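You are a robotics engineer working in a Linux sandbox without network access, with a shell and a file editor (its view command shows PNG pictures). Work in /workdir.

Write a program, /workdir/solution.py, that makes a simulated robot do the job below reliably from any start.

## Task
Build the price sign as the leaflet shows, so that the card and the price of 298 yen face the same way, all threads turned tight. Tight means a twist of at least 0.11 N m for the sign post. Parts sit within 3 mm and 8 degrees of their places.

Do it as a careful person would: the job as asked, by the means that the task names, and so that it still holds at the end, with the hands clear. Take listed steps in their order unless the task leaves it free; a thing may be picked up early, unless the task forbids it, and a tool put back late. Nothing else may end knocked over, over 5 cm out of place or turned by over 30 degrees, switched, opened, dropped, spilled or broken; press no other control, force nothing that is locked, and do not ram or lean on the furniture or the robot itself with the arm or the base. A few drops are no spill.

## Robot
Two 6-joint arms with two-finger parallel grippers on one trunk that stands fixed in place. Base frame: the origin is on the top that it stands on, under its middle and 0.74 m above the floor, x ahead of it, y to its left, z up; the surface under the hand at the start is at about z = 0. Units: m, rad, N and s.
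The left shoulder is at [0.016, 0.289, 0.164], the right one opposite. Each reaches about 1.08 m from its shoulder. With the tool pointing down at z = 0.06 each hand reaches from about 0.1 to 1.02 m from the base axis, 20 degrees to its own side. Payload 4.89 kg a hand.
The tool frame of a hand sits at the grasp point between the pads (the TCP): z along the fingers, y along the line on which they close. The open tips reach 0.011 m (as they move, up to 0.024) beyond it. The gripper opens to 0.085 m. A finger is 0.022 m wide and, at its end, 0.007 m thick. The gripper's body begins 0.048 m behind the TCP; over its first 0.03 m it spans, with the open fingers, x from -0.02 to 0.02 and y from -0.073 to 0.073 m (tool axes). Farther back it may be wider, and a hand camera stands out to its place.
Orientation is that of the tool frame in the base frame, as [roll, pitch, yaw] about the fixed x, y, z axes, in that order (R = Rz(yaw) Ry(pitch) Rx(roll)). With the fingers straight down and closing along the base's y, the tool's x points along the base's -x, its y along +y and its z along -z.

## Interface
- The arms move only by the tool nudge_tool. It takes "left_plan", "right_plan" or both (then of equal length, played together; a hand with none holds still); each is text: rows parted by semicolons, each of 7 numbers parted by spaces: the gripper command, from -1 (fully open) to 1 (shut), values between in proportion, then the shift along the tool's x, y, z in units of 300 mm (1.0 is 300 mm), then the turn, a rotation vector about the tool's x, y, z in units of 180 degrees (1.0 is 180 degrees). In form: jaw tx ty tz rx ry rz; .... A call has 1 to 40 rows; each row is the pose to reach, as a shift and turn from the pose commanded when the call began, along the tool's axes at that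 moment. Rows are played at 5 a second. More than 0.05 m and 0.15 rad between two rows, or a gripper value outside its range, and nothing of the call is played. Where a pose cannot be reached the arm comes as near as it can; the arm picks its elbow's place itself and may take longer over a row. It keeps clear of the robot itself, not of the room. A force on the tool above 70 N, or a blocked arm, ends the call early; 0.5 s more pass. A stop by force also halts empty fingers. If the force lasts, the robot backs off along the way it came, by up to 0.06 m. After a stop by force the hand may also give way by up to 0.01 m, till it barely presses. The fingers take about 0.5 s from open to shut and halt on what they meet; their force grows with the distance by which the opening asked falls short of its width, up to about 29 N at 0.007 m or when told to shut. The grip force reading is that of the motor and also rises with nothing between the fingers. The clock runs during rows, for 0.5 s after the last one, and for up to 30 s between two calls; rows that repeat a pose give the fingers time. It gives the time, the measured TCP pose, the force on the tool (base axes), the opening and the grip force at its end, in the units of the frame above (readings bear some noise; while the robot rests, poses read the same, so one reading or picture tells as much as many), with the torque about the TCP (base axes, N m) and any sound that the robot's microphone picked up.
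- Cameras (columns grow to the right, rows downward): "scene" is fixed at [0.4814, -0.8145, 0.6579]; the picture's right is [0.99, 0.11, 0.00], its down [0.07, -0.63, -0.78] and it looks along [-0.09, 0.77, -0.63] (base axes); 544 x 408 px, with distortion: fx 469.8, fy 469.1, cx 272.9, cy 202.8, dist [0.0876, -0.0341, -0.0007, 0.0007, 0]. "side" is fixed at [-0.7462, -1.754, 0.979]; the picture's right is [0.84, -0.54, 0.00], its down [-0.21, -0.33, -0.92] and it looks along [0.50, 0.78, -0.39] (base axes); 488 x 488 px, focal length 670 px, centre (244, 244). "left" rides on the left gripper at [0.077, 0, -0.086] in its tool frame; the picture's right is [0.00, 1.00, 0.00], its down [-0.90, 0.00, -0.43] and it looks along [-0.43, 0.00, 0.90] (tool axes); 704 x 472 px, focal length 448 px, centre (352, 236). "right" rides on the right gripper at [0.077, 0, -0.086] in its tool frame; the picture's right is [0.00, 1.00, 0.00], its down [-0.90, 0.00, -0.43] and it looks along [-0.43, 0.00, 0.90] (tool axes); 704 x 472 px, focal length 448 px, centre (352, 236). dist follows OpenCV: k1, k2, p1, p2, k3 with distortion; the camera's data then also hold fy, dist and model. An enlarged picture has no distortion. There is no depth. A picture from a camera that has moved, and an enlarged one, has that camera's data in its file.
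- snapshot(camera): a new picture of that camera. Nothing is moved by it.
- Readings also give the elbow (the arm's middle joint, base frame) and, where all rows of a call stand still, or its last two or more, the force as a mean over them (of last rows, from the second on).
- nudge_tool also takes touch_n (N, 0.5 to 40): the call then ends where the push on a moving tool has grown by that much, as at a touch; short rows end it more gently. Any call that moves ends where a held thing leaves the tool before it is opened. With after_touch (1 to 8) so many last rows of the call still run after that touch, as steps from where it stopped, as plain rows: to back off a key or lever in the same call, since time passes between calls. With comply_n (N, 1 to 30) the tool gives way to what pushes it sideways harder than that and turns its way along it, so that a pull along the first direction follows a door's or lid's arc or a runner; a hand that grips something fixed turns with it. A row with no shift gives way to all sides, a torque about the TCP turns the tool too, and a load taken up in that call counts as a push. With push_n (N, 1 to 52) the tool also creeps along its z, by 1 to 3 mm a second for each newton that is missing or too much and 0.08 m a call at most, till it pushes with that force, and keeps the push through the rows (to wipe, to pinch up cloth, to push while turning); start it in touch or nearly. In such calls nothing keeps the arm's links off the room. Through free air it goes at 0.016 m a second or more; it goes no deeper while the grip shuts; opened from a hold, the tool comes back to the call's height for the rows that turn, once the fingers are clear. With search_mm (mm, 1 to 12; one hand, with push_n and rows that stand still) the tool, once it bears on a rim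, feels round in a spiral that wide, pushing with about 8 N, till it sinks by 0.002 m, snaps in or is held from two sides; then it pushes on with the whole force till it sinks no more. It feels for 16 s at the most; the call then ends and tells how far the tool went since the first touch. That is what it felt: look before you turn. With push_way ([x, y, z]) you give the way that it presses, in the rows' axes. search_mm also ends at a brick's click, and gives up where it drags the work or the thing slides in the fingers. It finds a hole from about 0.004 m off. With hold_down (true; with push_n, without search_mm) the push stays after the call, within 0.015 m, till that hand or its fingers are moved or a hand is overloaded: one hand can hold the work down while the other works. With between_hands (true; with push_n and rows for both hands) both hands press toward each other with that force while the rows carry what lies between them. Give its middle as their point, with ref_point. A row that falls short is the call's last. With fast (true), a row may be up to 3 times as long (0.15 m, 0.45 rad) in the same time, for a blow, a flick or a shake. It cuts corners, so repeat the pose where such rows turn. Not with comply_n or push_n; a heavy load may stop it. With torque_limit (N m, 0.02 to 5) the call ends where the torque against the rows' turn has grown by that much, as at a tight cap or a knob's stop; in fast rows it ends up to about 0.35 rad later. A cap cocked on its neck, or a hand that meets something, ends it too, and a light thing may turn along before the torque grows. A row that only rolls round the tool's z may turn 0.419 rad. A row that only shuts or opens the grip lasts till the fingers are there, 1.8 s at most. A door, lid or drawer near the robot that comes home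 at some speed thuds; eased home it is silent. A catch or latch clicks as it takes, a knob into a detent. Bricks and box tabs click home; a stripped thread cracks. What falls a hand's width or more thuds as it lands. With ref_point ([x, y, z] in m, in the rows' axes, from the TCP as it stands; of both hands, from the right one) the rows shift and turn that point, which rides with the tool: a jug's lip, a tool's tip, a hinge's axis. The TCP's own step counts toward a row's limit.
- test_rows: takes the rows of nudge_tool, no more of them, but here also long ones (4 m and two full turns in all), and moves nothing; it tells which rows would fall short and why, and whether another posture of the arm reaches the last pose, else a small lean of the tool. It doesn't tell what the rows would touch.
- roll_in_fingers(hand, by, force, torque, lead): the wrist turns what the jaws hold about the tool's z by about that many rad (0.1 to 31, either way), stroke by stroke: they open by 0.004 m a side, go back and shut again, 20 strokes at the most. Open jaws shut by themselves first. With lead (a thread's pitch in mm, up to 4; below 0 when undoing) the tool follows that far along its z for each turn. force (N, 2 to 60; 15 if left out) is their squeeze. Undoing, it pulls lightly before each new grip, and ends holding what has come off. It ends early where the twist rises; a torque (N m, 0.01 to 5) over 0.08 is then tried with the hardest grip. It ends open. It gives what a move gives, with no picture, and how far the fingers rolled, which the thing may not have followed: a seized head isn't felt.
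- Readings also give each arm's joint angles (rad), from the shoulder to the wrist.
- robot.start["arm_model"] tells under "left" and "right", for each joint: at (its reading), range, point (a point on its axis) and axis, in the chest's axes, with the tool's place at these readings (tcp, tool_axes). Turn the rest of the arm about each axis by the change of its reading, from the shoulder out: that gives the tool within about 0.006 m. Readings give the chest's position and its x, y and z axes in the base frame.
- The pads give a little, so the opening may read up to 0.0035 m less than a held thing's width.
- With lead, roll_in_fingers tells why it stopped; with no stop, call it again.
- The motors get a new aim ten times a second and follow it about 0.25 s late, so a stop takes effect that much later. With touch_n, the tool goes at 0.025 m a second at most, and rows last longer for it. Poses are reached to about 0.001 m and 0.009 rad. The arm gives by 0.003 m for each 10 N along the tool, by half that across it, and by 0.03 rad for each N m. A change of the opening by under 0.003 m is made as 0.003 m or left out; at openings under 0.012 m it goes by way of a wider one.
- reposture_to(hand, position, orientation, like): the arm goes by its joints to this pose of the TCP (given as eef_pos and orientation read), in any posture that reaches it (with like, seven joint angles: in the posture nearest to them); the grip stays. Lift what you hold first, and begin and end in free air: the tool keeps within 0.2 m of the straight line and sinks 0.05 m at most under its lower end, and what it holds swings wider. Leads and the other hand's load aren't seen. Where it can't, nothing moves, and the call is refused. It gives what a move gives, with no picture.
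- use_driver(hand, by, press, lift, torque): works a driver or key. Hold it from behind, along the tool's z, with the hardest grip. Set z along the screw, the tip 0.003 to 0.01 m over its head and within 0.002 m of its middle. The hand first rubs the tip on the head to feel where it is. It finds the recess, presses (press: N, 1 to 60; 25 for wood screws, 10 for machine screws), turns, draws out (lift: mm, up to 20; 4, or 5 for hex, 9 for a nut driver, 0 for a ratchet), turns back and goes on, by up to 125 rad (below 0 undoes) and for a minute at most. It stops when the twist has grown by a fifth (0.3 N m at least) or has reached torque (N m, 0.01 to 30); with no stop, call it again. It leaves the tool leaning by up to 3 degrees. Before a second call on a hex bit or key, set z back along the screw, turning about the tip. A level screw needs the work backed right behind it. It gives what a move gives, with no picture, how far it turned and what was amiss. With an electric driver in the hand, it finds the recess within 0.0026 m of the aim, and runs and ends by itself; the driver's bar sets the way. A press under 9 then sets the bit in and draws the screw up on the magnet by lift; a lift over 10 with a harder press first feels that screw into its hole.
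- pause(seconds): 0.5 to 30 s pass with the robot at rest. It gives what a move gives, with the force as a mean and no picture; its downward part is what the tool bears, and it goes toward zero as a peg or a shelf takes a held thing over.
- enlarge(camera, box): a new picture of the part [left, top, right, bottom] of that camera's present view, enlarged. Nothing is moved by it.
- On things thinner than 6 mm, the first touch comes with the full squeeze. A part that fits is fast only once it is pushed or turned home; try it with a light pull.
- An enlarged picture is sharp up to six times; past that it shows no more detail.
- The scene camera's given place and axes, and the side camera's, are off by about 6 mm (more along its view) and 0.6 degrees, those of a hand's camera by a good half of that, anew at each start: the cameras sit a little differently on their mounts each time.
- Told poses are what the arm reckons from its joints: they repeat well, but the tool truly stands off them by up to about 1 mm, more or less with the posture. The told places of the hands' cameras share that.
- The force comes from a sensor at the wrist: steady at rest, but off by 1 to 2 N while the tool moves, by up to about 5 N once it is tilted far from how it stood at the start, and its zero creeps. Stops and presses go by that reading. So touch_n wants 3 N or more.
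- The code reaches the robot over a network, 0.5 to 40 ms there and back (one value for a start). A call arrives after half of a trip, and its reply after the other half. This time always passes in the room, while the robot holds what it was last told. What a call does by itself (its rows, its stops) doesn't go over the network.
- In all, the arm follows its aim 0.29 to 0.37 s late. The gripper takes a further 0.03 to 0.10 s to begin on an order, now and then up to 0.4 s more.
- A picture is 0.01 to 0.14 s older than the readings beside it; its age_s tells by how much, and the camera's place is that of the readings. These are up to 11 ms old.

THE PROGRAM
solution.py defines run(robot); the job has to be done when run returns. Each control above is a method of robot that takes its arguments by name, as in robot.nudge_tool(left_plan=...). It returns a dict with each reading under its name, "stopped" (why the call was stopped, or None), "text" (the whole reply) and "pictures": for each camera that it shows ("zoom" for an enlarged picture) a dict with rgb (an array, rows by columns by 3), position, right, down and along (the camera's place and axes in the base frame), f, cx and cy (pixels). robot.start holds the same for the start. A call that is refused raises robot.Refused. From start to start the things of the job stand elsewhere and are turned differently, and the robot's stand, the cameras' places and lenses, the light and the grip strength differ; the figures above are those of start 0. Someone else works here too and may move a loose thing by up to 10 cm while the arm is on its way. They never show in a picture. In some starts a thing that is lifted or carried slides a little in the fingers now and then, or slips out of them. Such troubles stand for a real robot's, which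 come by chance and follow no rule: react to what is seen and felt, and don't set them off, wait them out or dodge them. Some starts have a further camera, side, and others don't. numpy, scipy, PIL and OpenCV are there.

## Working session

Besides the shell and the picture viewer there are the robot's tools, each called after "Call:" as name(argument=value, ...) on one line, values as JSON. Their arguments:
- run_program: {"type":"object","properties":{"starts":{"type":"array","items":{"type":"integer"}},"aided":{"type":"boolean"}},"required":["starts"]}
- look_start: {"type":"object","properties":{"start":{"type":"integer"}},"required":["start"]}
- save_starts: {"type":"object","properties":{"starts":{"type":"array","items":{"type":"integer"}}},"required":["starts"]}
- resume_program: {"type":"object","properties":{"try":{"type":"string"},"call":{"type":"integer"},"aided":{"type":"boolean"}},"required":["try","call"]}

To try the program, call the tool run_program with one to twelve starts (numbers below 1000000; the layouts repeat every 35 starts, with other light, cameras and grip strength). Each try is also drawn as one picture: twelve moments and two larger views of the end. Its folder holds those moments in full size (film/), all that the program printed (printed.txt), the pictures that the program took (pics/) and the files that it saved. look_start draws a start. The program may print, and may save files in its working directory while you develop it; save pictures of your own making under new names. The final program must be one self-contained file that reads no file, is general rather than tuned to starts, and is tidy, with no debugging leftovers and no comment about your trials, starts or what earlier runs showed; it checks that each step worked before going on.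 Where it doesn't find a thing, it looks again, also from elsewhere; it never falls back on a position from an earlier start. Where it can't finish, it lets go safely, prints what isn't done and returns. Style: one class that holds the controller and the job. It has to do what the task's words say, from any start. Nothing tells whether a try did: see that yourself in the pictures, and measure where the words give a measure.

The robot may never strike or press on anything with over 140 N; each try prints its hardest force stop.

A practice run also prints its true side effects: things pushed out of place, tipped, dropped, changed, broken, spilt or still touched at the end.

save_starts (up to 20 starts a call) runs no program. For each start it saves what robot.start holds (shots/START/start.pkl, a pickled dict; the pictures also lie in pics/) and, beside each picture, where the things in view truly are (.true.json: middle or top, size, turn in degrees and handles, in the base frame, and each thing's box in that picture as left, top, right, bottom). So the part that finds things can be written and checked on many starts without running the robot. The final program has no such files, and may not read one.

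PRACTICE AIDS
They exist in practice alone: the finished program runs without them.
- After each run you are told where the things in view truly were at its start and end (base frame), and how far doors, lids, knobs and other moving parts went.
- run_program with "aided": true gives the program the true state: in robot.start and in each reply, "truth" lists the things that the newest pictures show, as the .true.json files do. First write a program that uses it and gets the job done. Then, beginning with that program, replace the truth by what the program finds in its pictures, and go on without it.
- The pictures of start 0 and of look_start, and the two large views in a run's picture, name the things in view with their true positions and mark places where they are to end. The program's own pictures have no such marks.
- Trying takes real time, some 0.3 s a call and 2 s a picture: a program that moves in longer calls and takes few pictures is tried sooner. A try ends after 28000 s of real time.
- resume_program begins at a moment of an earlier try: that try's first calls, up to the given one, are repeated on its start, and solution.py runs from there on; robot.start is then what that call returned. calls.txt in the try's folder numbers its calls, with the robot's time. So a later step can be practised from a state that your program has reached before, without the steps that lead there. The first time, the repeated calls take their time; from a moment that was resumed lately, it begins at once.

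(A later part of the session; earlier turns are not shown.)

Call:
run_program(starts=[141,142,144,146,149,151,153,155,157,160,165,172], aided=true)

```text
start 141: the program ran to its end; ended at 39 s after 29 calls; force stops 0; side effects: none; picture: runs/029_start141/film.png
truly, at the start (base frame, m): spacer tube middle [0.141, -0.2, 0.026], turned -151.0 degrees; red end cap middle [0.122, 0.128, 0.013], turned 9.0 degrees; spacer tube middle [0.187, 0.076, 0.026], turned -74.0 degrees; red end cap middle [0.381, -0.367, 0.013], turned -15.0 degrees; black price rail middle [0.015, 0.214, 0.011], turned 72.0 degrees; red card rail middle [0.207, -0.197, 0.011], turned -89.0 degrees; yen tile middle [0.27, 0.527, 0.034], turned -102.0 degrees; eight tile middle [0.249, 0.43, 0.034], turned -102.0 degrees; two tile middle [0.238, 0.381, 0.034], turned -102.0 degrees; nine tile middle [0.228, 0.332, 0.034], turned -102.0 degrees; croquette card middle [0.502, 0.392, 0.051], turned -92.0 degrees; orange offer flag middle [0.349, -0.306, 0.033], turned 156.0 degrees; sign post middle [0.34, -0.088, 0.088], turned 83.0 degrees; sign post middle [0.33, -0.167, 0.088], turned 83.0 degrees; price sign leaflet middle [0.531, -0.1, 0.133], turned -88.0 degrees; card rack middle [0.503, 0.392, 0.01], turned -92.0 degrees
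truly, at the end (base frame, m): spacer tube middle [0.141, -0.2, 0.026], turned -151.0 degrees; red end cap middle [0.122, 0.128, 0.013], turned 9.0 degrees; spacer tube middle [0.187, 0.076, 0.026], turned -74.0 degrees; red end cap middle [0.381, -0.367, 0.013], turned -15.0 degrees; black price rail middle [0.015, 0.214, 0.011], turned 72.0 degrees; red card rail middle [0.207, -0.197, 0.011], turned -89.0 degrees; yen tile middle [0.27, 0.527, 0.034], turned -102.0 degrees; eight tile middle [0.249, 0.43, 0.034], turned -102.0 degrees; two tile middle [0.238, 0.381, 0.034], turned -102.0 degrees; nine tile middle [0.228, 0.332, 0.034], turned -102.0 degrees; croquette card middle [0.502, 0.392, 0.051], turned -92.0 degrees; orange offer flag middle [0.349, -0.306, 0.033], turned 156.0 degrees; sign post middle [0.34, -0.088, 0.088], turned 83.0 degrees; sign post middle [0.33, -0.167, 0.088], turned 83.0 degrees; tasting cup middle [0.294, -0.68, 0.025], turned 90.0 degrees; tasting cup middle [0.376, -0.68, 0.025], turned 90.0 degrees

start 142: the program ran to its end; ended at 1221 s after 451 calls; force stops 0; side effects: none; picture: runs/029_start142/film.png
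truly, at the start (base frame, m): spacer tube middle [0.254, 0.071, 0.026], turned -137.0 degrees; red end cap middle [0.149, -0.272, 0.013], turned 55.0 degrees; spacer tube middle [0.254, -0.061, 0.026], turned -138.0 degrees; red end cap middle [0.478, -0.349, 0.013], turned 105.0 degrees; black price rail middle [0.157, 0.187, 0.011], turned 86.0 degrees; red card rail middle [0.139, -0.096, 0.011], turned -120.0 degrees; yen tile middle [0.319, 0.503, 0.034], turned -84.0 degrees; eight tile middle [0.329, 0.404, 0.034], turned -84.0 degrees; two tile middle [0.333, 0.354, 0.034], turned -84.0 degrees; nine tile middle [0.338, 0.304, 0.034], turned -84.0 degrees; croquette card middle [0.468, 0.393, 0.051], turned -53.0 degrees; orange offer flag middle [0.278, -0.109, 0.033], turned -180.0 degrees; sign post middle [0.471, -0.046, 0.088], turned 86.0 degrees; sign post middle [0.465, -0.126, 0.088], turned 86.0 degrees; price sign leaflet middle [0.639, -0.072, 0.133], turned -84.0 degrees; card rack middle [0.469, 0.394, 0.01], turned -53.0 degrees
truly, at the end (base frame, m): spacer tube middle [0.359, 0.215, 0.098], turned 130.0 degrees; red end cap middle [0.359, 0.215, 0.159], turned 117.0 degrees; spacer tube middle [0.361, 0.005, 0.098], turned -136.0 degrees; red end cap middle [0.361, 0.005, 0.159], turned 75.0 degrees; black price rail middle [0.36, 0.111, 0.061], turned 90.0 degrees; red card rail middle [0.36, 0.11, 0.135], turned -90.0 degrees; yen tile middle [0.361, 0.047, 0.084], turned -90.0 degrees; eight tile middle [0.36, 0.09, 0.084], turned -89.0 degrees; two tile middle [0.36, 0.175, 0.084], turned -90.0 degrees; nine tile middle [0.36, 0.133, 0.084], turned -90.0 degrees; croquette card middle [0.361, 0.109, 0.175], turned -90.0 degrees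; orange offer flag middle [0.361, 0.111, 0.241], turned 90.0 degrees; sign post middle [0.36, 0.215, 0.086], turned 127.0 degrees; sign post middle [0.36, 0.005, 0.086], turned 91.0 degrees; tasting cup middle [0.344, -0.68, 0.025], turned 90.0 degrees; clay teapot middle [0.193, -0.807, 0.032], turned 0.0 degrees

start 144: the program ran to its end; ended at 3157 s after 733 calls; force stops 0; side effects: none; picture: runs/029_start144/film.png
truly, at the start (base frame, m): spacer tube middle [0.15, -0.054, 0.026], turned -14.0 degrees; red end cap middle [0.304, -0.169, 0.013], turned -166.0 degrees; spacer tube middle [0.355, -0.321, 0.026], turned 109.0 degrees; red end cap middle [0.46, 0.009, 0.013], turned -157.0 degrees; black price rail middle [0.099, 0.203, 0.011], turned 32.0 degrees; red card rail middle [0.249, -0.024, 0.011], turned -92.0 degrees; yen tile middle [0.233, 0.542, 0.034], turned -75.0 degrees; eight tile middle [0.259, 0.445, 0.034], turned -75.0 degrees; two tile middle [0.273, 0.397, 0.034], turned -75.0 degrees; nine tile middle [0.286, 0.349, 0.034], turned -75.0 degrees; croquette card middle [0.431, 0.412, 0.051], turned -123.0 degrees; orange offer flag middle [0.327, -0.112, 0.033], turned -37.0 degrees; sign post middle [0.442, -0.126, 0.088], turned 92.0 degrees; sign post middle [0.444, -0.206, 0.088], turned 92.0 degrees; price sign leaflet middle [0.62, -0.037, 0.133], turned -98.0 degrees; peg block middle [0.443, -0.166, 0.012], turned -88.0 degrees
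truly, at the end (base frame, m): spacer tube middle [0.359, 0.214, 0.098], turned -14.0 degrees; red end cap middle [0.304, -0.169, 0.013], turned -166.0 degrees; spacer tube middle [0.36, 0.004, 0.098], turned -96.0 degrees; red end cap middle [0.46, 0.009, 0.013], turned -157.0 degrees; black price rail middle [0.36, 0.11, 0.061], turned 90.0 degrees; red card rail middle [0.264, -0.025, 0.013], turned -86.0 degrees; yen tile middle [0.36, 0.046, 0.084], turned -90.0 degrees; eight tile middle [0.36, 0.089, 0.084], turned -89.0 degrees; two tile middle [0.359, 0.174, 0.084], turned -90.0 degrees; nine tile middle [0.36, 0.131, 0.084], turned -90.0 degrees; croquette card middle [0.431, 0.412, 0.051], turned -123.0 degrees; orange offer flag middle [0.327, -0.112, 0.033], turned -37.0 degrees; sign post middle [0.359, 0.214, 0.086], turned -136.0 degrees; sign post middle [0.36, 0.004, 0.086], turned 120.0 degrees; tasting cup middle [0.344, -0.68, 0.025], turned 90.0 degrees; clay teapot middle [0.193, -0.807, 0.032], turned 0.0 degrees

start 146: the program ran to its end; ended at 1677 s after 609 calls; force stops 0; side effects: none; picture: runs/029_start146/film.png
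truly, at the start (base frame, m): spacer tube middle [0.306, -0.256, 0.026], turned 98.0 degrees; red end cap middle [0.439, -0.278, 0.013], turned -179.0 degrees; spacer tube middle [0.371, -0.331, 0.026], turned -123.0 degrees; red end cap middle [0.294, -0.094, 0.013], turned -112.0 degrees; black price rail middle [0.241, 0.335, 0.011], turned -87.0 degrees; red card rail middle [0.445, 0.189, 0.011], turned -86.0 degrees; yen tile middle [0.35, 0.526, 0.034], turned -92.0 degrees; eight tile middle [0.346, 0.426, 0.034], turned -92.0 degrees; two tile middle [0.344, 0.376, 0.034], turned -92.0 degrees; nine tile middle [0.342, 0.326, 0.034], turned -92.0 degrees; croquette card middle [0.436, 0.429, 0.051], turned -87.0 degrees; orange offer flag middle [0.294, -0.323, 0.033], turned -50.0 degrees; sign post middle [0.414, -0.134, 0.088], turned 114.0 degrees; sign post middle [0.446, -0.207, 0.088], turned 114.0 degrees; price sign leaflet middle [0.639, -0.103, 0.133], turned -87.0 degrees; peg block middle [0.43, -0.171, 0.012], turned -66.0 degrees
truly, at the end (base frame, m): spacer tube middle [0.36, 0.215, 0.098], turned 12.0 degrees; red end cap middle [0.359, 0.005, 0.159], turned -29.0 degrees; spacer tube middle [0.359, 0.005, 0.098], turned -63.0 degrees; red end cap middle [0.36, 0.215, 0.159], turned -143.0 degrees; black price rail middle [0.36, 0.111, 0.061], turned -90.0 degrees; red card rail middle [0.36, 0.11, 0.135], turned -90.0 degrees; yen tile middle [0.36, 0.046, 0.084], turned -90.0 degrees; eight tile middle [0.36, 0.089, 0.084], turned -90.0 degrees; two tile middle [0.36, 0.175, 0.084], turned -90.0 degrees; nine tile middle [0.36, 0.132, 0.084], turned -90.0 degrees; croquette card middle [0.359, 0.109, 0.175], turned -90.0 degrees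; orange offer flag middle [0.359, 0.11, 0.241], turned 90.0 degrees; sign post middle [0.36, 0.215, 0.086], turned 149.0 degrees; sign post middle [0.36, 0.005, 0.086], turned 120.0 degrees; tasting cup middle [0.344, -0.68, 0.025], turned 90.0 degrees; clay teapot middle [0.193, -0.807, 0.032], turned 0.0 degrees

start 149: the program ran to its end; ended at 2854 s after 711 calls; force stops 0; side effects: none; picture: runs/029_start149/film.png
truly, at the start (base frame, m): spacer tube middle [0.202, -0.014, 0.026], turned 139.0 degrees; red end cap middle [0.315, -0.358, 0.013], turned 141.0 degrees; spacer tube middle [0.192, 0.098, 0.026], turned 144.0 degrees; red end cap middle [0.252, -0.319, 0.013], turned 135.0 degrees; black price rail middle [0.163, 0.254, 0.011], turned 74.0 degrees; red card rail middle [0.27, -0.062, 0.011], turned -88.0 degrees; yen tile middle [0.302, 0.479, 0.034], turned -83.0 degrees; eight tile middle [0.314, 0.38, 0.034], turned -83.0 degrees; two tile middle [0.321, 0.33, 0.034], turned -83.0 degrees; nine tile middle [0.327, 0.28, 0.034], turned -83.0 degrees; croquette card middle [0.517, 0.216, 0.051], turned -124.0 degrees; orange offer flag middle [0.368, -0.391, 0.033], turned -65.0 degrees; sign post middle [0.394, -0.176, 0.088], turned 71.0 degrees; sign post middle [0.368, -0.251, 0.088], turned 71.0 degrees; price sign leaflet middle [0.586, -0.178, 0.133], turned -94.0 degrees; card rack middle [0.518, 0.216, 0.01], turned -124.0 degrees
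truly, at the end (base frame, m): spacer tube middle [0.361, -0.045, 0.098], turned 137.0 degrees; red end cap middle [0.315, -0.358, 0.013], turned 141.0 degrees; spacer tube middle [0.359, 0.166, 0.098], turned 156.0 degrees; red end cap middle [0.252, -0.319, 0.013], turned 135.0 degrees; black price rail middle [0.36, 0.061, 0.061], turned 90.0 degrees; red card rail middle [0.214, -0.056, 0.013], turned -99.0 degrees; yen tile middle [0.36, -0.003, 0.084], turned -90.0 degrees; eight tile middle [0.36, 0.039, 0.084], turned -90.0 degrees; two tile middle [0.36, 0.125, 0.084], turned -90.0 degrees; nine tile middle [0.36, 0.082, 0.084], turned -90.0 degrees; croquette card middle [0.517, 0.216, 0.051], turned -124.0 degrees; orange offer flag middle [0.368, -0.391, 0.033], turned -65.0 degrees; sign post middle [0.359, 0.165, 0.086], turned 90.0 degrees; sign post middle [0.36, -0.045, 0.086], turned 106.0 degrees; tasting cup middle [0.344, -0.73, 0.025], turned 90.0 degrees; tasting cup middle [0.262, -0.73, 0.025], turned 90.0 degrees

start 151: the program ran to its end; ended at 3504 s after 571 calls; force stops 0; side effects: none; picture: runs/029_start151/film.png
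truly, at the start (base frame, m): spacer tube middle [0.463, -0.297, 0.026], turned 2.0 degrees; red end cap middle [0.354, -0.223, 0.013], turned -172.0 degrees; spacer tube middle [0.336, -0.296, 0.026], turned 31.0 degrees; red end cap middle [0.253, -0.346, 0.013], turned 51.0 degrees; black price rail middle [0.245, -0.009, 0.011], turned 72.0 degrees; red card rail middle [0.084, -0.2, 0.011], turned 12.0 degrees; yen tile middle [0.235, 0.368, 0.034], turned -93.0 degrees; eight tile middle [0.229, 0.268, 0.034], turned -93.0 degrees; two tile middle [0.226, 0.218, 0.034], turned -93.0 degrees; nine tile middle [0.224, 0.168, 0.034], turned -93.0 degrees; croquette card middle [0.516, 0.294, 0.051], turned -102.0 degrees; orange offer flag middle [0.134, -0.304, 0.033], turned 51.0 degrees; sign post middle [0.481, -0.121, 0.088], turned 87.0 degrees; sign post middle [0.477, -0.2, 0.088], turned 87.0 degrees; price sign leaflet middle [0.646, -0.112, 0.133], turned -88.0 degrees; peg block middle [0.479, -0.161, 0.012], turned -93.0 degrees
truly, at the end (base frame, m): spacer tube middle [0.463, -0.297, 0.026], turned 2.0 degrees; red end cap middle [0.354, -0.223, 0.013], turned -172.0 degrees; spacer tube middle [0.336, -0.296, 0.026], turned 31.0 degrees; red end cap middle [0.253, -0.346, 0.013], turned 51.0 degrees; black price rail middle [0.361, 0.011, 0.061], turned 89.0 degrees; red card rail middle [0.084, -0.2, 0.011], turned 12.0 degrees; yen tile middle [0.22, 0.35, 0.046], turned -80.0 degrees; eight tile middle [0.36, -0.011, 0.084], turned -90.0 degrees; two tile middle [0.361, 0.075, 0.084], turned -91.0 degrees; nine tile middle [0.361, 0.032, 0.084], turned -90.0 degrees; croquette card middle [0.516, 0.294, 0.051], turned -102.0 degrees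; orange offer flag middle [0.134, -0.304, 0.033], turned 51.0 degrees; sign post middle [0.362, 0.116, 0.086], turned 90.0 degrees; sign post middle [0.36, -0.094, 0.086], turned 59.0 degrees; tasting cup middle [0.344, -0.78, 0.025], turned 90.0 degrees; tasting cup middle [0.262, -0.78, 0.025], turned 90.0 degrees

start 153: the program ran to its end; ended at 1645 s after 534 calls; force stops 0; side effects: none; picture: runs/029_start153/film.png
truly, at the start (base frame, m): spacer tube middle [0.465, 0.072, 0.026], turned -172.0 degrees; red end cap middle [0.368, -0.191, 0.013], turned 17.0 degrees; spacer tube middle [0.343, -0.236, 0.026], turned 9.0 degrees; red end cap middle [0.239, -0.189, 0.013], turned 5.0 degrees; black price rail middle [0.125, 0.14, 0.011], turned 103.0 degrees; red card rail middle [0.046, -0.188, 0.011], turned 98.0 degrees; yen tile middle [0.338, 0.444, 0.034], turned -100.0 degrees; eight tile middle [0.32, 0.345, 0.034], turned -100.0 degrees; two tile middle [0.311, 0.296, 0.034], turned -100.0 degrees; nine tile middle [0.303, 0.247, 0.034], turned -100.0 degrees; croquette card middle [0.463, 0.261, 0.051], turned -72.0 degrees; orange offer flag middle [0.229, -0.3, 0.033], turned -178.0 degrees; sign post middle [0.433, -0.181, 0.088], turned 101.0 degrees; sign post middle [0.448, -0.26, 0.088], turned 101.0 degrees; price sign leaflet middle [0.64, -0.192, 0.133], turned -96.0 degrees; card rack middle [0.464, 0.262, 0.01], turned -72.0 degrees
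truly, at the end (base frame, m): spacer tube middle [0.36, 0.115, 0.098], turned 169.0 degrees; red end cap middle [0.36, 0.115, 0.159], turned -43.0 degrees; spacer tube middle [0.359, -0.095, 0.098], turned 43.0 degrees; red end cap middle [0.36, -0.095, 0.159], turned -25.0 degrees; black price rail middle [0.36, 0.01, 0.061], turned 90.0 degrees; red card rail middle [0.36, 0.01, 0.135], turned 90.0 degrees; yen tile middle [0.361, -0.054, 0.084], turned -90.0 degrees; eight tile middle [0.36, -0.011, 0.084], turned -90.0 degrees; two tile middle [0.361, 0.074, 0.084], turned -90.0 degrees; nine tile middle [0.361, 0.031, 0.084], turned -90.0 degrees; croquette card middle [0.36, 0.01, 0.175], turned -90.0 degrees; orange offer flag middle [0.36, 0.01, 0.241], turned -90.0 degrees; sign post middle [0.36, 0.115, 0.086], turned 126.0 degrees; sign post middle [0.36, -0.095, 0.086], turned 101.0 degrees; tasting cup middle [0.344, -0.78, 0.025], turned 90.0 degrees; tasting cup middle [0.262, -0.78, 0.025], turned 90.0 degrees

start 155: the program ran to its end; ended at 3011 s after 533 calls; force stops 0; side effects: none; picture: runs/029_start155/film.png
truly, at the start (base frame, m): spacer tube middle [0.361, -0.338, 0.026], turned 158.0 degrees; red end cap middle [0.498, -0.169, 0.013], turned -116.0 degrees; spacer tube middle [0.508, 0.141, 0.026], turned 116.0 degrees; red end cap middle [0.233, -0.382, 0.013], turned -90.0 degrees; black price rail middle [0.196, 0.231, 0.011], turned -57.0 degrees; red card rail middle [0.203, -0.145, 0.011], turned 172.0 degrees; yen tile middle [0.34, 0.531, 0.034], turned -98.0 degrees; eight tile middle [0.326, 0.432, 0.034], turned -98.0 degrees; two tile middle [0.319, 0.382, 0.034], turned -98.0 degrees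; nine tile middle [0.312, 0.333, 0.034], turned -98.0 degrees; croquette card middle [0.529, 0.37, 0.051], turned -70.0 degrees; orange offer flag middle [0.422, -0.271, 0.033], turned -166.0 degrees; sign post middle [0.429, -0.116, 0.088], turned 86.0 degrees; sign post middle [0.423, -0.196, 0.088], turned 86.0 degrees; price sign leaflet middle [0.642, -0.15, 0.133], turned -86.0 degrees; card rack middle [0.53, 0.37, 0.01], turned -70.0 degrees
truly, at the end (base frame, m): spacer tube middle [0.361, -0.338, 0.026], turned 158.0 degrees; red end cap middle [0.498, -0.169, 0.013], turned -116.0 degrees; spacer tube middle [0.508, 0.141, 0.026], turned 116.0 degrees; red end cap middle [0.233, -0.382, 0.013], turned -90.0 degrees; black price rail middle [0.195, 0.225, 0.013], turned -45.0 degrees; red card rail middle [0.203, -0.145, 0.011], turned 172.0 degrees; yen tile middle [0.34, 0.531, 0.034], turned -98.0 degrees; eight tile middle [0.326, 0.432, 0.034], turned -98.0 degrees; two tile middle [0.319, 0.382, 0.034], turned -98.0 degrees; nine tile middle [0.312, 0.333, 0.034], turned -98.0 degrees; croquette card middle [0.529, 0.37, 0.051], turned -70.0 degrees; orange offer flag middle [0.422, -0.271, 0.033], turned -166.0 degrees; sign post middle [0.36, 0.215, 0.086], turned 120.0 degrees; sign post middle [0.36, 0.005, 0.086], turned 90.0 degrees; tasting cup middle [0.344, -0.68, 0.025], turned 90.0 degrees; clay teapot middle [0.193, -0.807, 0.032], turned 0.0 degrees

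start 157: the program ran to its end; ended at 3376 s after 1003 calls; force stops 1, the hardest at 70 N; side effects: none; picture: runs/029_start157/film.png
truly, at the start (base frame, m): spacer tube middle [0.046, -0.086, 0.026], turned 167.0 degrees; red end cap middle [0.177, -0.182, 0.013], turned 68.0 degrees; spacer tube middle [0.293, -0.286, 0.026], turned 174.0 degrees; red end cap middle [0.288, -0.065, 0.013], turned -127.0 degrees; black price rail middle [0.054, 0.213, 0.011], turned -39.0 degrees; red card rail middle [0.215, -0.003, 0.011], turned 100.0 degrees; yen tile middle [0.291, 0.49, 0.034], turned -96.0 degrees; eight tile middle [0.281, 0.391, 0.034], turned -96.0 degrees; two tile middle [0.276, 0.341, 0.034], turned -96.0 degrees; nine tile middle [0.271, 0.291, 0.034], turned -96.0 degrees; croquette card middle [0.492, 0.357, 0.051], turned -89.0 degrees; orange offer flag middle [0.095, -0.276, 0.033], turned -87.0 degrees; sign post middle [0.405, -0.084, 0.088], turned 74.0 degrees; sign post middle [0.383, -0.16, 0.088], turned 74.0 degrees; price sign leaflet middle [0.586, -0.061, 0.133], turned -98.0 degrees; card rack middle [0.493, 0.357, 0.01], turned -89.0 degrees
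truly, at the end (base frame, m): spacer tube middle [0.31, 0.216, 0.098], turned 165.0 degrees; red end cap middle [0.31, 0.005, 0.159], turned 38.0 degrees; spacer tube middle [0.31, 0.005, 0.098], turned -136.0 degrees; red end cap middle [0.31, 0.216, 0.159], turned 170.0 degrees; black price rail middle [0.309, 0.11, 0.061], turned 90.0 degrees; red card rail middle [0.31, 0.111, 0.135], turned 90.0 degrees; yen tile middle [0.309, 0.046, 0.084], turned -90.0 degrees; eight tile middle [0.309, 0.089, 0.084], turned -90.0 degrees; two tile middle [0.31, 0.175, 0.084], turned -90.0 degrees; nine tile middle [0.309, 0.132, 0.084], turned -90.0 degrees; croquette card middle [0.477, 0.316, 0.022], turned -104.0 degrees; orange offer flag middle [0.095, -0.276, 0.033], turned -87.0 degrees; sign post middle [0.31, 0.215, 0.086], turned 32.0 degrees; sign post middle [0.31, 0.005, 0.086], turned 90.0 degrees; tasting cup middle [0.294, -0.68, 0.025], turned 90.0 degrees; tasting cup middle [0.376, -0.68, 0.025], turned 90.0 degrees

start 160: the program ran to its end; ended at 1660 s after 630 calls; force stops 0; side effects: none; picture: runs/029_start160/film.png
truly, at the start (base frame, m): spacer tube middle [0.401, -0.127, 0.026], turned -150.0 degrees; red end cap middle [0.235, -0.185, 0.013], turned 26.0 degrees; spacer tube middle [0.322, -0.187, 0.026], turned -103.0 degrees; red end cap middle [0.306, -0.375, 0.013], turned 11.0 degrees; black price rail middle [0.181, 0.061, 0.011], turned 108.0 degrees; red card rail middle [0.464, 0.102, 0.011], turned -89.0 degrees; yen tile middle [0.285, 0.447, 0.034], turned -81.0 degrees; eight tile middle [0.301, 0.348, 0.034], turned -81.0 degrees; two tile middle [0.309, 0.298, 0.034], turned -81.0 degrees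; nine tile middle [0.317, 0.249, 0.034], turned -81.0 degrees; croquette card middle [0.417, 0.352, 0.051], turned -105.0 degrees; orange offer flag middle [0.283, -0.312, 0.033], turned 96.0 degrees; sign post middle [0.487, -0.128, 0.088], turned 92.0 degrees; sign post middle [0.49, -0.208, 0.088], turned 92.0 degrees; price sign leaflet middle [0.64, -0.195, 0.133], turned -91.0 degrees; peg block middle [0.488, -0.168, 0.012], turned -88.0 degrees
truly, at the end (base frame, m): spacer tube middle [0.359, 0.166, 0.098], turned -154.0 degrees; red end cap middle [0.36, 0.166, 0.159], turned 40.0 degrees; spacer tube middle [0.36, -0.044, 0.098], turned -104.0 degrees; red end cap middle [0.36, -0.044, 0.159], turned -14.0 degrees; black price rail middle [0.36, 0.06, 0.061], turned 90.0 degrees; red card rail middle [0.36, 0.061, 0.135], turned -90.0 degrees; yen tile middle [0.36, -0.005, 0.084], turned -89.0 degrees; eight tile middle [0.36, 0.039, 0.084], turned -90.0 degrees; two tile middle [0.36, 0.124, 0.084], turned -90.0 degrees; nine tile middle [0.36, 0.082, 0.084], turned -90.0 degrees; croquette card middle [0.36, 0.061, 0.175], turned -90.0 degrees; orange offer flag middle [0.36, 0.06, 0.241], turned -90.0 degrees; sign post middle [0.36, 0.166, 0.086], turned -178.0 degrees; sign post middle [0.36, -0.044, 0.086], turned 122.0 degrees; tasting cup middle [0.344, -0.73, 0.025], turned 90.0 degrees; tasting cup middle [0.262, -0.73, 0.025], turned 90.0 degrees

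start 165: the program ran to its end; ended at 1755 s after 609 calls; force stops 0; side effects: none; picture: runs/029_start165/film.png
truly, at the start (base frame, m): spacer tube middle [0.506, -0.483, 0.026], turned 27.0 degrees; red end cap middle [0.122, -0.154, 0.013], turned 100.0 degrees; spacer tube middle [0.198, -0.125, 0.026], turned 103.0 degrees; red end cap middle [0.184, -0.19, 0.013], turned -116.0 degrees; black price rail middle [0.148, 0.244, 0.011], turned 136.0 degrees; red card rail middle [0.263, -0.291, 0.011], turned 96.0 degrees; yen tile middle [0.309, 0.327, 0.034], turned -91.0 degrees; eight tile middle [0.308, 0.227, 0.034], turned -91.0 degrees; two tile middle [0.307, 0.177, 0.034], turned -91.0 degrees; nine tile middle [0.306, 0.127, 0.034], turned -91.0 degrees; croquette card middle [0.466, 0.209, 0.051], turned -126.0 degrees; orange offer flag middle [0.344, -0.553, 0.033], turned 164.0 degrees; sign post middle [0.386, -0.377, 0.088], turned 112.0 degrees; sign post middle [0.416, -0.451, 0.088], turned 112.0 degrees; price sign leaflet middle [0.645, -0.322, 0.133], turned -89.0 degrees; peg block middle [0.401, -0.414, 0.012], turned -68.0 degrees
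truly, at the end (base frame, m): spacer tube middle [0.36, -0.196, 0.098], turned 117.0 degrees; red end cap middle [0.36, -0.195, 0.159], turned 130.0 degrees; spacer tube middle [0.358, 0.015, 0.098], turned 165.0 degrees; red end cap middle [0.358, 0.014, 0.159], turned -55.0 degrees; black price rail middle [0.359, -0.09, 0.061], turned 91.0 degrees; red card rail middle [0.36, -0.091, 0.135], turned 91.0 degrees; yen tile middle [0.36, -0.154, 0.084], turned -89.0 degrees; eight tile middle [0.359, -0.111, 0.084], turned -89.0 degrees; two tile middle [0.359, -0.026, 0.084], turned -89.0 degrees; nine tile middle [0.359, -0.068, 0.084], turned -89.0 degrees; croquette card middle [0.359, -0.091, 0.175], turned -89.0 degrees; orange offer flag middle [0.359, -0.091, 0.241], turned 90.0 degrees; sign post middle [0.358, 0.014, 0.086], turned 169.0 degrees; sign post middle [0.36, -0.196, 0.086], turned -180.0 degrees; tasting cup middle [0.344, -0.88, 0.025], turned 90.0 degrees; tasting cup middle [0.262, -0.88, 0.025], turned 90.0 degrees

start 172: the program ran to its end; ended at 1256 s after 503 calls; force stops 0; side effects: none; picture: runs/029_start172/film.png
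truly, at the start (base frame, m): spacer tube middle [0.289, -0.06, 0.026], turned 27.0 degrees; red end cap middle [0.266, -0.204, 0.013], turned -84.0 degrees; spacer tube middle [0.261, 0.054, 0.026], turned -164.0 degrees; red end cap middle [0.215, 0.0, 0.013], turned 126.0 degrees; black price rail middle [0.078, 0.155, 0.011], turned 38.0 degrees; red card rail middle [0.153, -0.181, 0.011], turned 83.0 degrees; yen tile middle [0.282, 0.491, 0.034], turned -77.0 degrees; eight tile middle [0.304, 0.393, 0.034], turned -77.0 degrees; two tile middle [0.315, 0.344, 0.034], turned -77.0 degrees; nine tile middle [0.326, 0.296, 0.034], turned -77.0 degrees; croquette card middle [0.48, 0.432, 0.051], turned -75.0 degrees; orange offer flag middle [0.307, -0.297, 0.033], turned -77.0 degrees; sign post middle [0.437, -0.136, 0.088], turned 81.0 degrees; sign post middle [0.425, -0.215, 0.088], turned 81.0 degrees; price sign leaflet middle [0.634, -0.027, 0.133], turned -98.0 degrees; peg block middle [0.431, -0.176, 0.012], turned -99.0 degrees
truly, at the end (base frame, m): spacer tube middle [0.36, 0.005, 0.098], turned 26.0 degrees; red end cap middle [0.36, 0.006, 0.159], turned -114.0 degrees; spacer tube middle [0.359, 0.215, 0.098], turned -128.0 degrees; red end cap middle [0.359, 0.216, 0.159], turned 96.0 degrees; black price rail middle [0.359, 0.111, 0.061], turned 90.0 degrees; red card rail middle [0.359, 0.11, 0.135], turned 90.0 degrees; yen tile middle [0.359, 0.047, 0.084], turned -90.0 degrees; eight tile middle [0.359, 0.09, 0.084], turned -90.0 degrees; two tile middle [0.359, 0.176, 0.084], turned -90.0 degrees; nine tile middle [0.359, 0.132, 0.084], turned -90.0 degrees; croquette card middle [0.359, 0.11, 0.175], turned -90.0 degrees;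 orange offer flag middle [0.358, 0.109, 0.241], turned -90.0 degrees; sign post middle [0.359, 0.215, 0.086], turned 113.0 degrees; sign post middle [0.36, 0.005, 0.086], turned 90.0 degrees; tasting cup middle [0.344, -0.68, 0.025], turned 90.0 degrees; clay teapot middle [0.193, -0.807, 0.032], turned 0.0 degrees
```

```bash
cd /workdir/dev; cat lg2.sh; ./lg2.sh 029_start141 | head -80; wc -l p*.py
```

```text
#!/bin/bash
for d in /workdir/runs/$1*; do echo "== $(basename $d)"; grep -E "TROUBLE|FAIL|DONE|SOUGHT|NOTSEEN|ASIDE|force on|${2:-zzzz}" $d/log.txt | cut -d' ' -f2- | sed -E 's/; looking again//; s/; the commanded.*//; s/\[[^]]*\] ->/->/; s/the (left|right) arm did not get there/NGT/;s/\(stopped in row [0-9]+ \([a-z]* hand\)://; s/true-est/te/; s/^c[0-9]+ //; s/ on None//; s/TROUBLE/!/' | cut -c1-${W:-115} | uniq | head -${N:-30}; done
== 029_start141
v15 ! Giving up: the left camera does not show its fingers as it should.
v15 ! Not done: post, post, black rail, tile 2, tile 9, tile 8, tile yen, tube, tube, red rail, cap, cap, card, fla
v15 DONE cpu 3
  108 p1_head.py
  121 p1_looks.py
   68 p1_parts.py
  177 p2_arm.py
   13 p2_init.py
  291 p3_plan.py
  296 p4_find.py
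  237 p4_see.py
  442 p5_job.py
    3 p6_run.py
 1756 total
```

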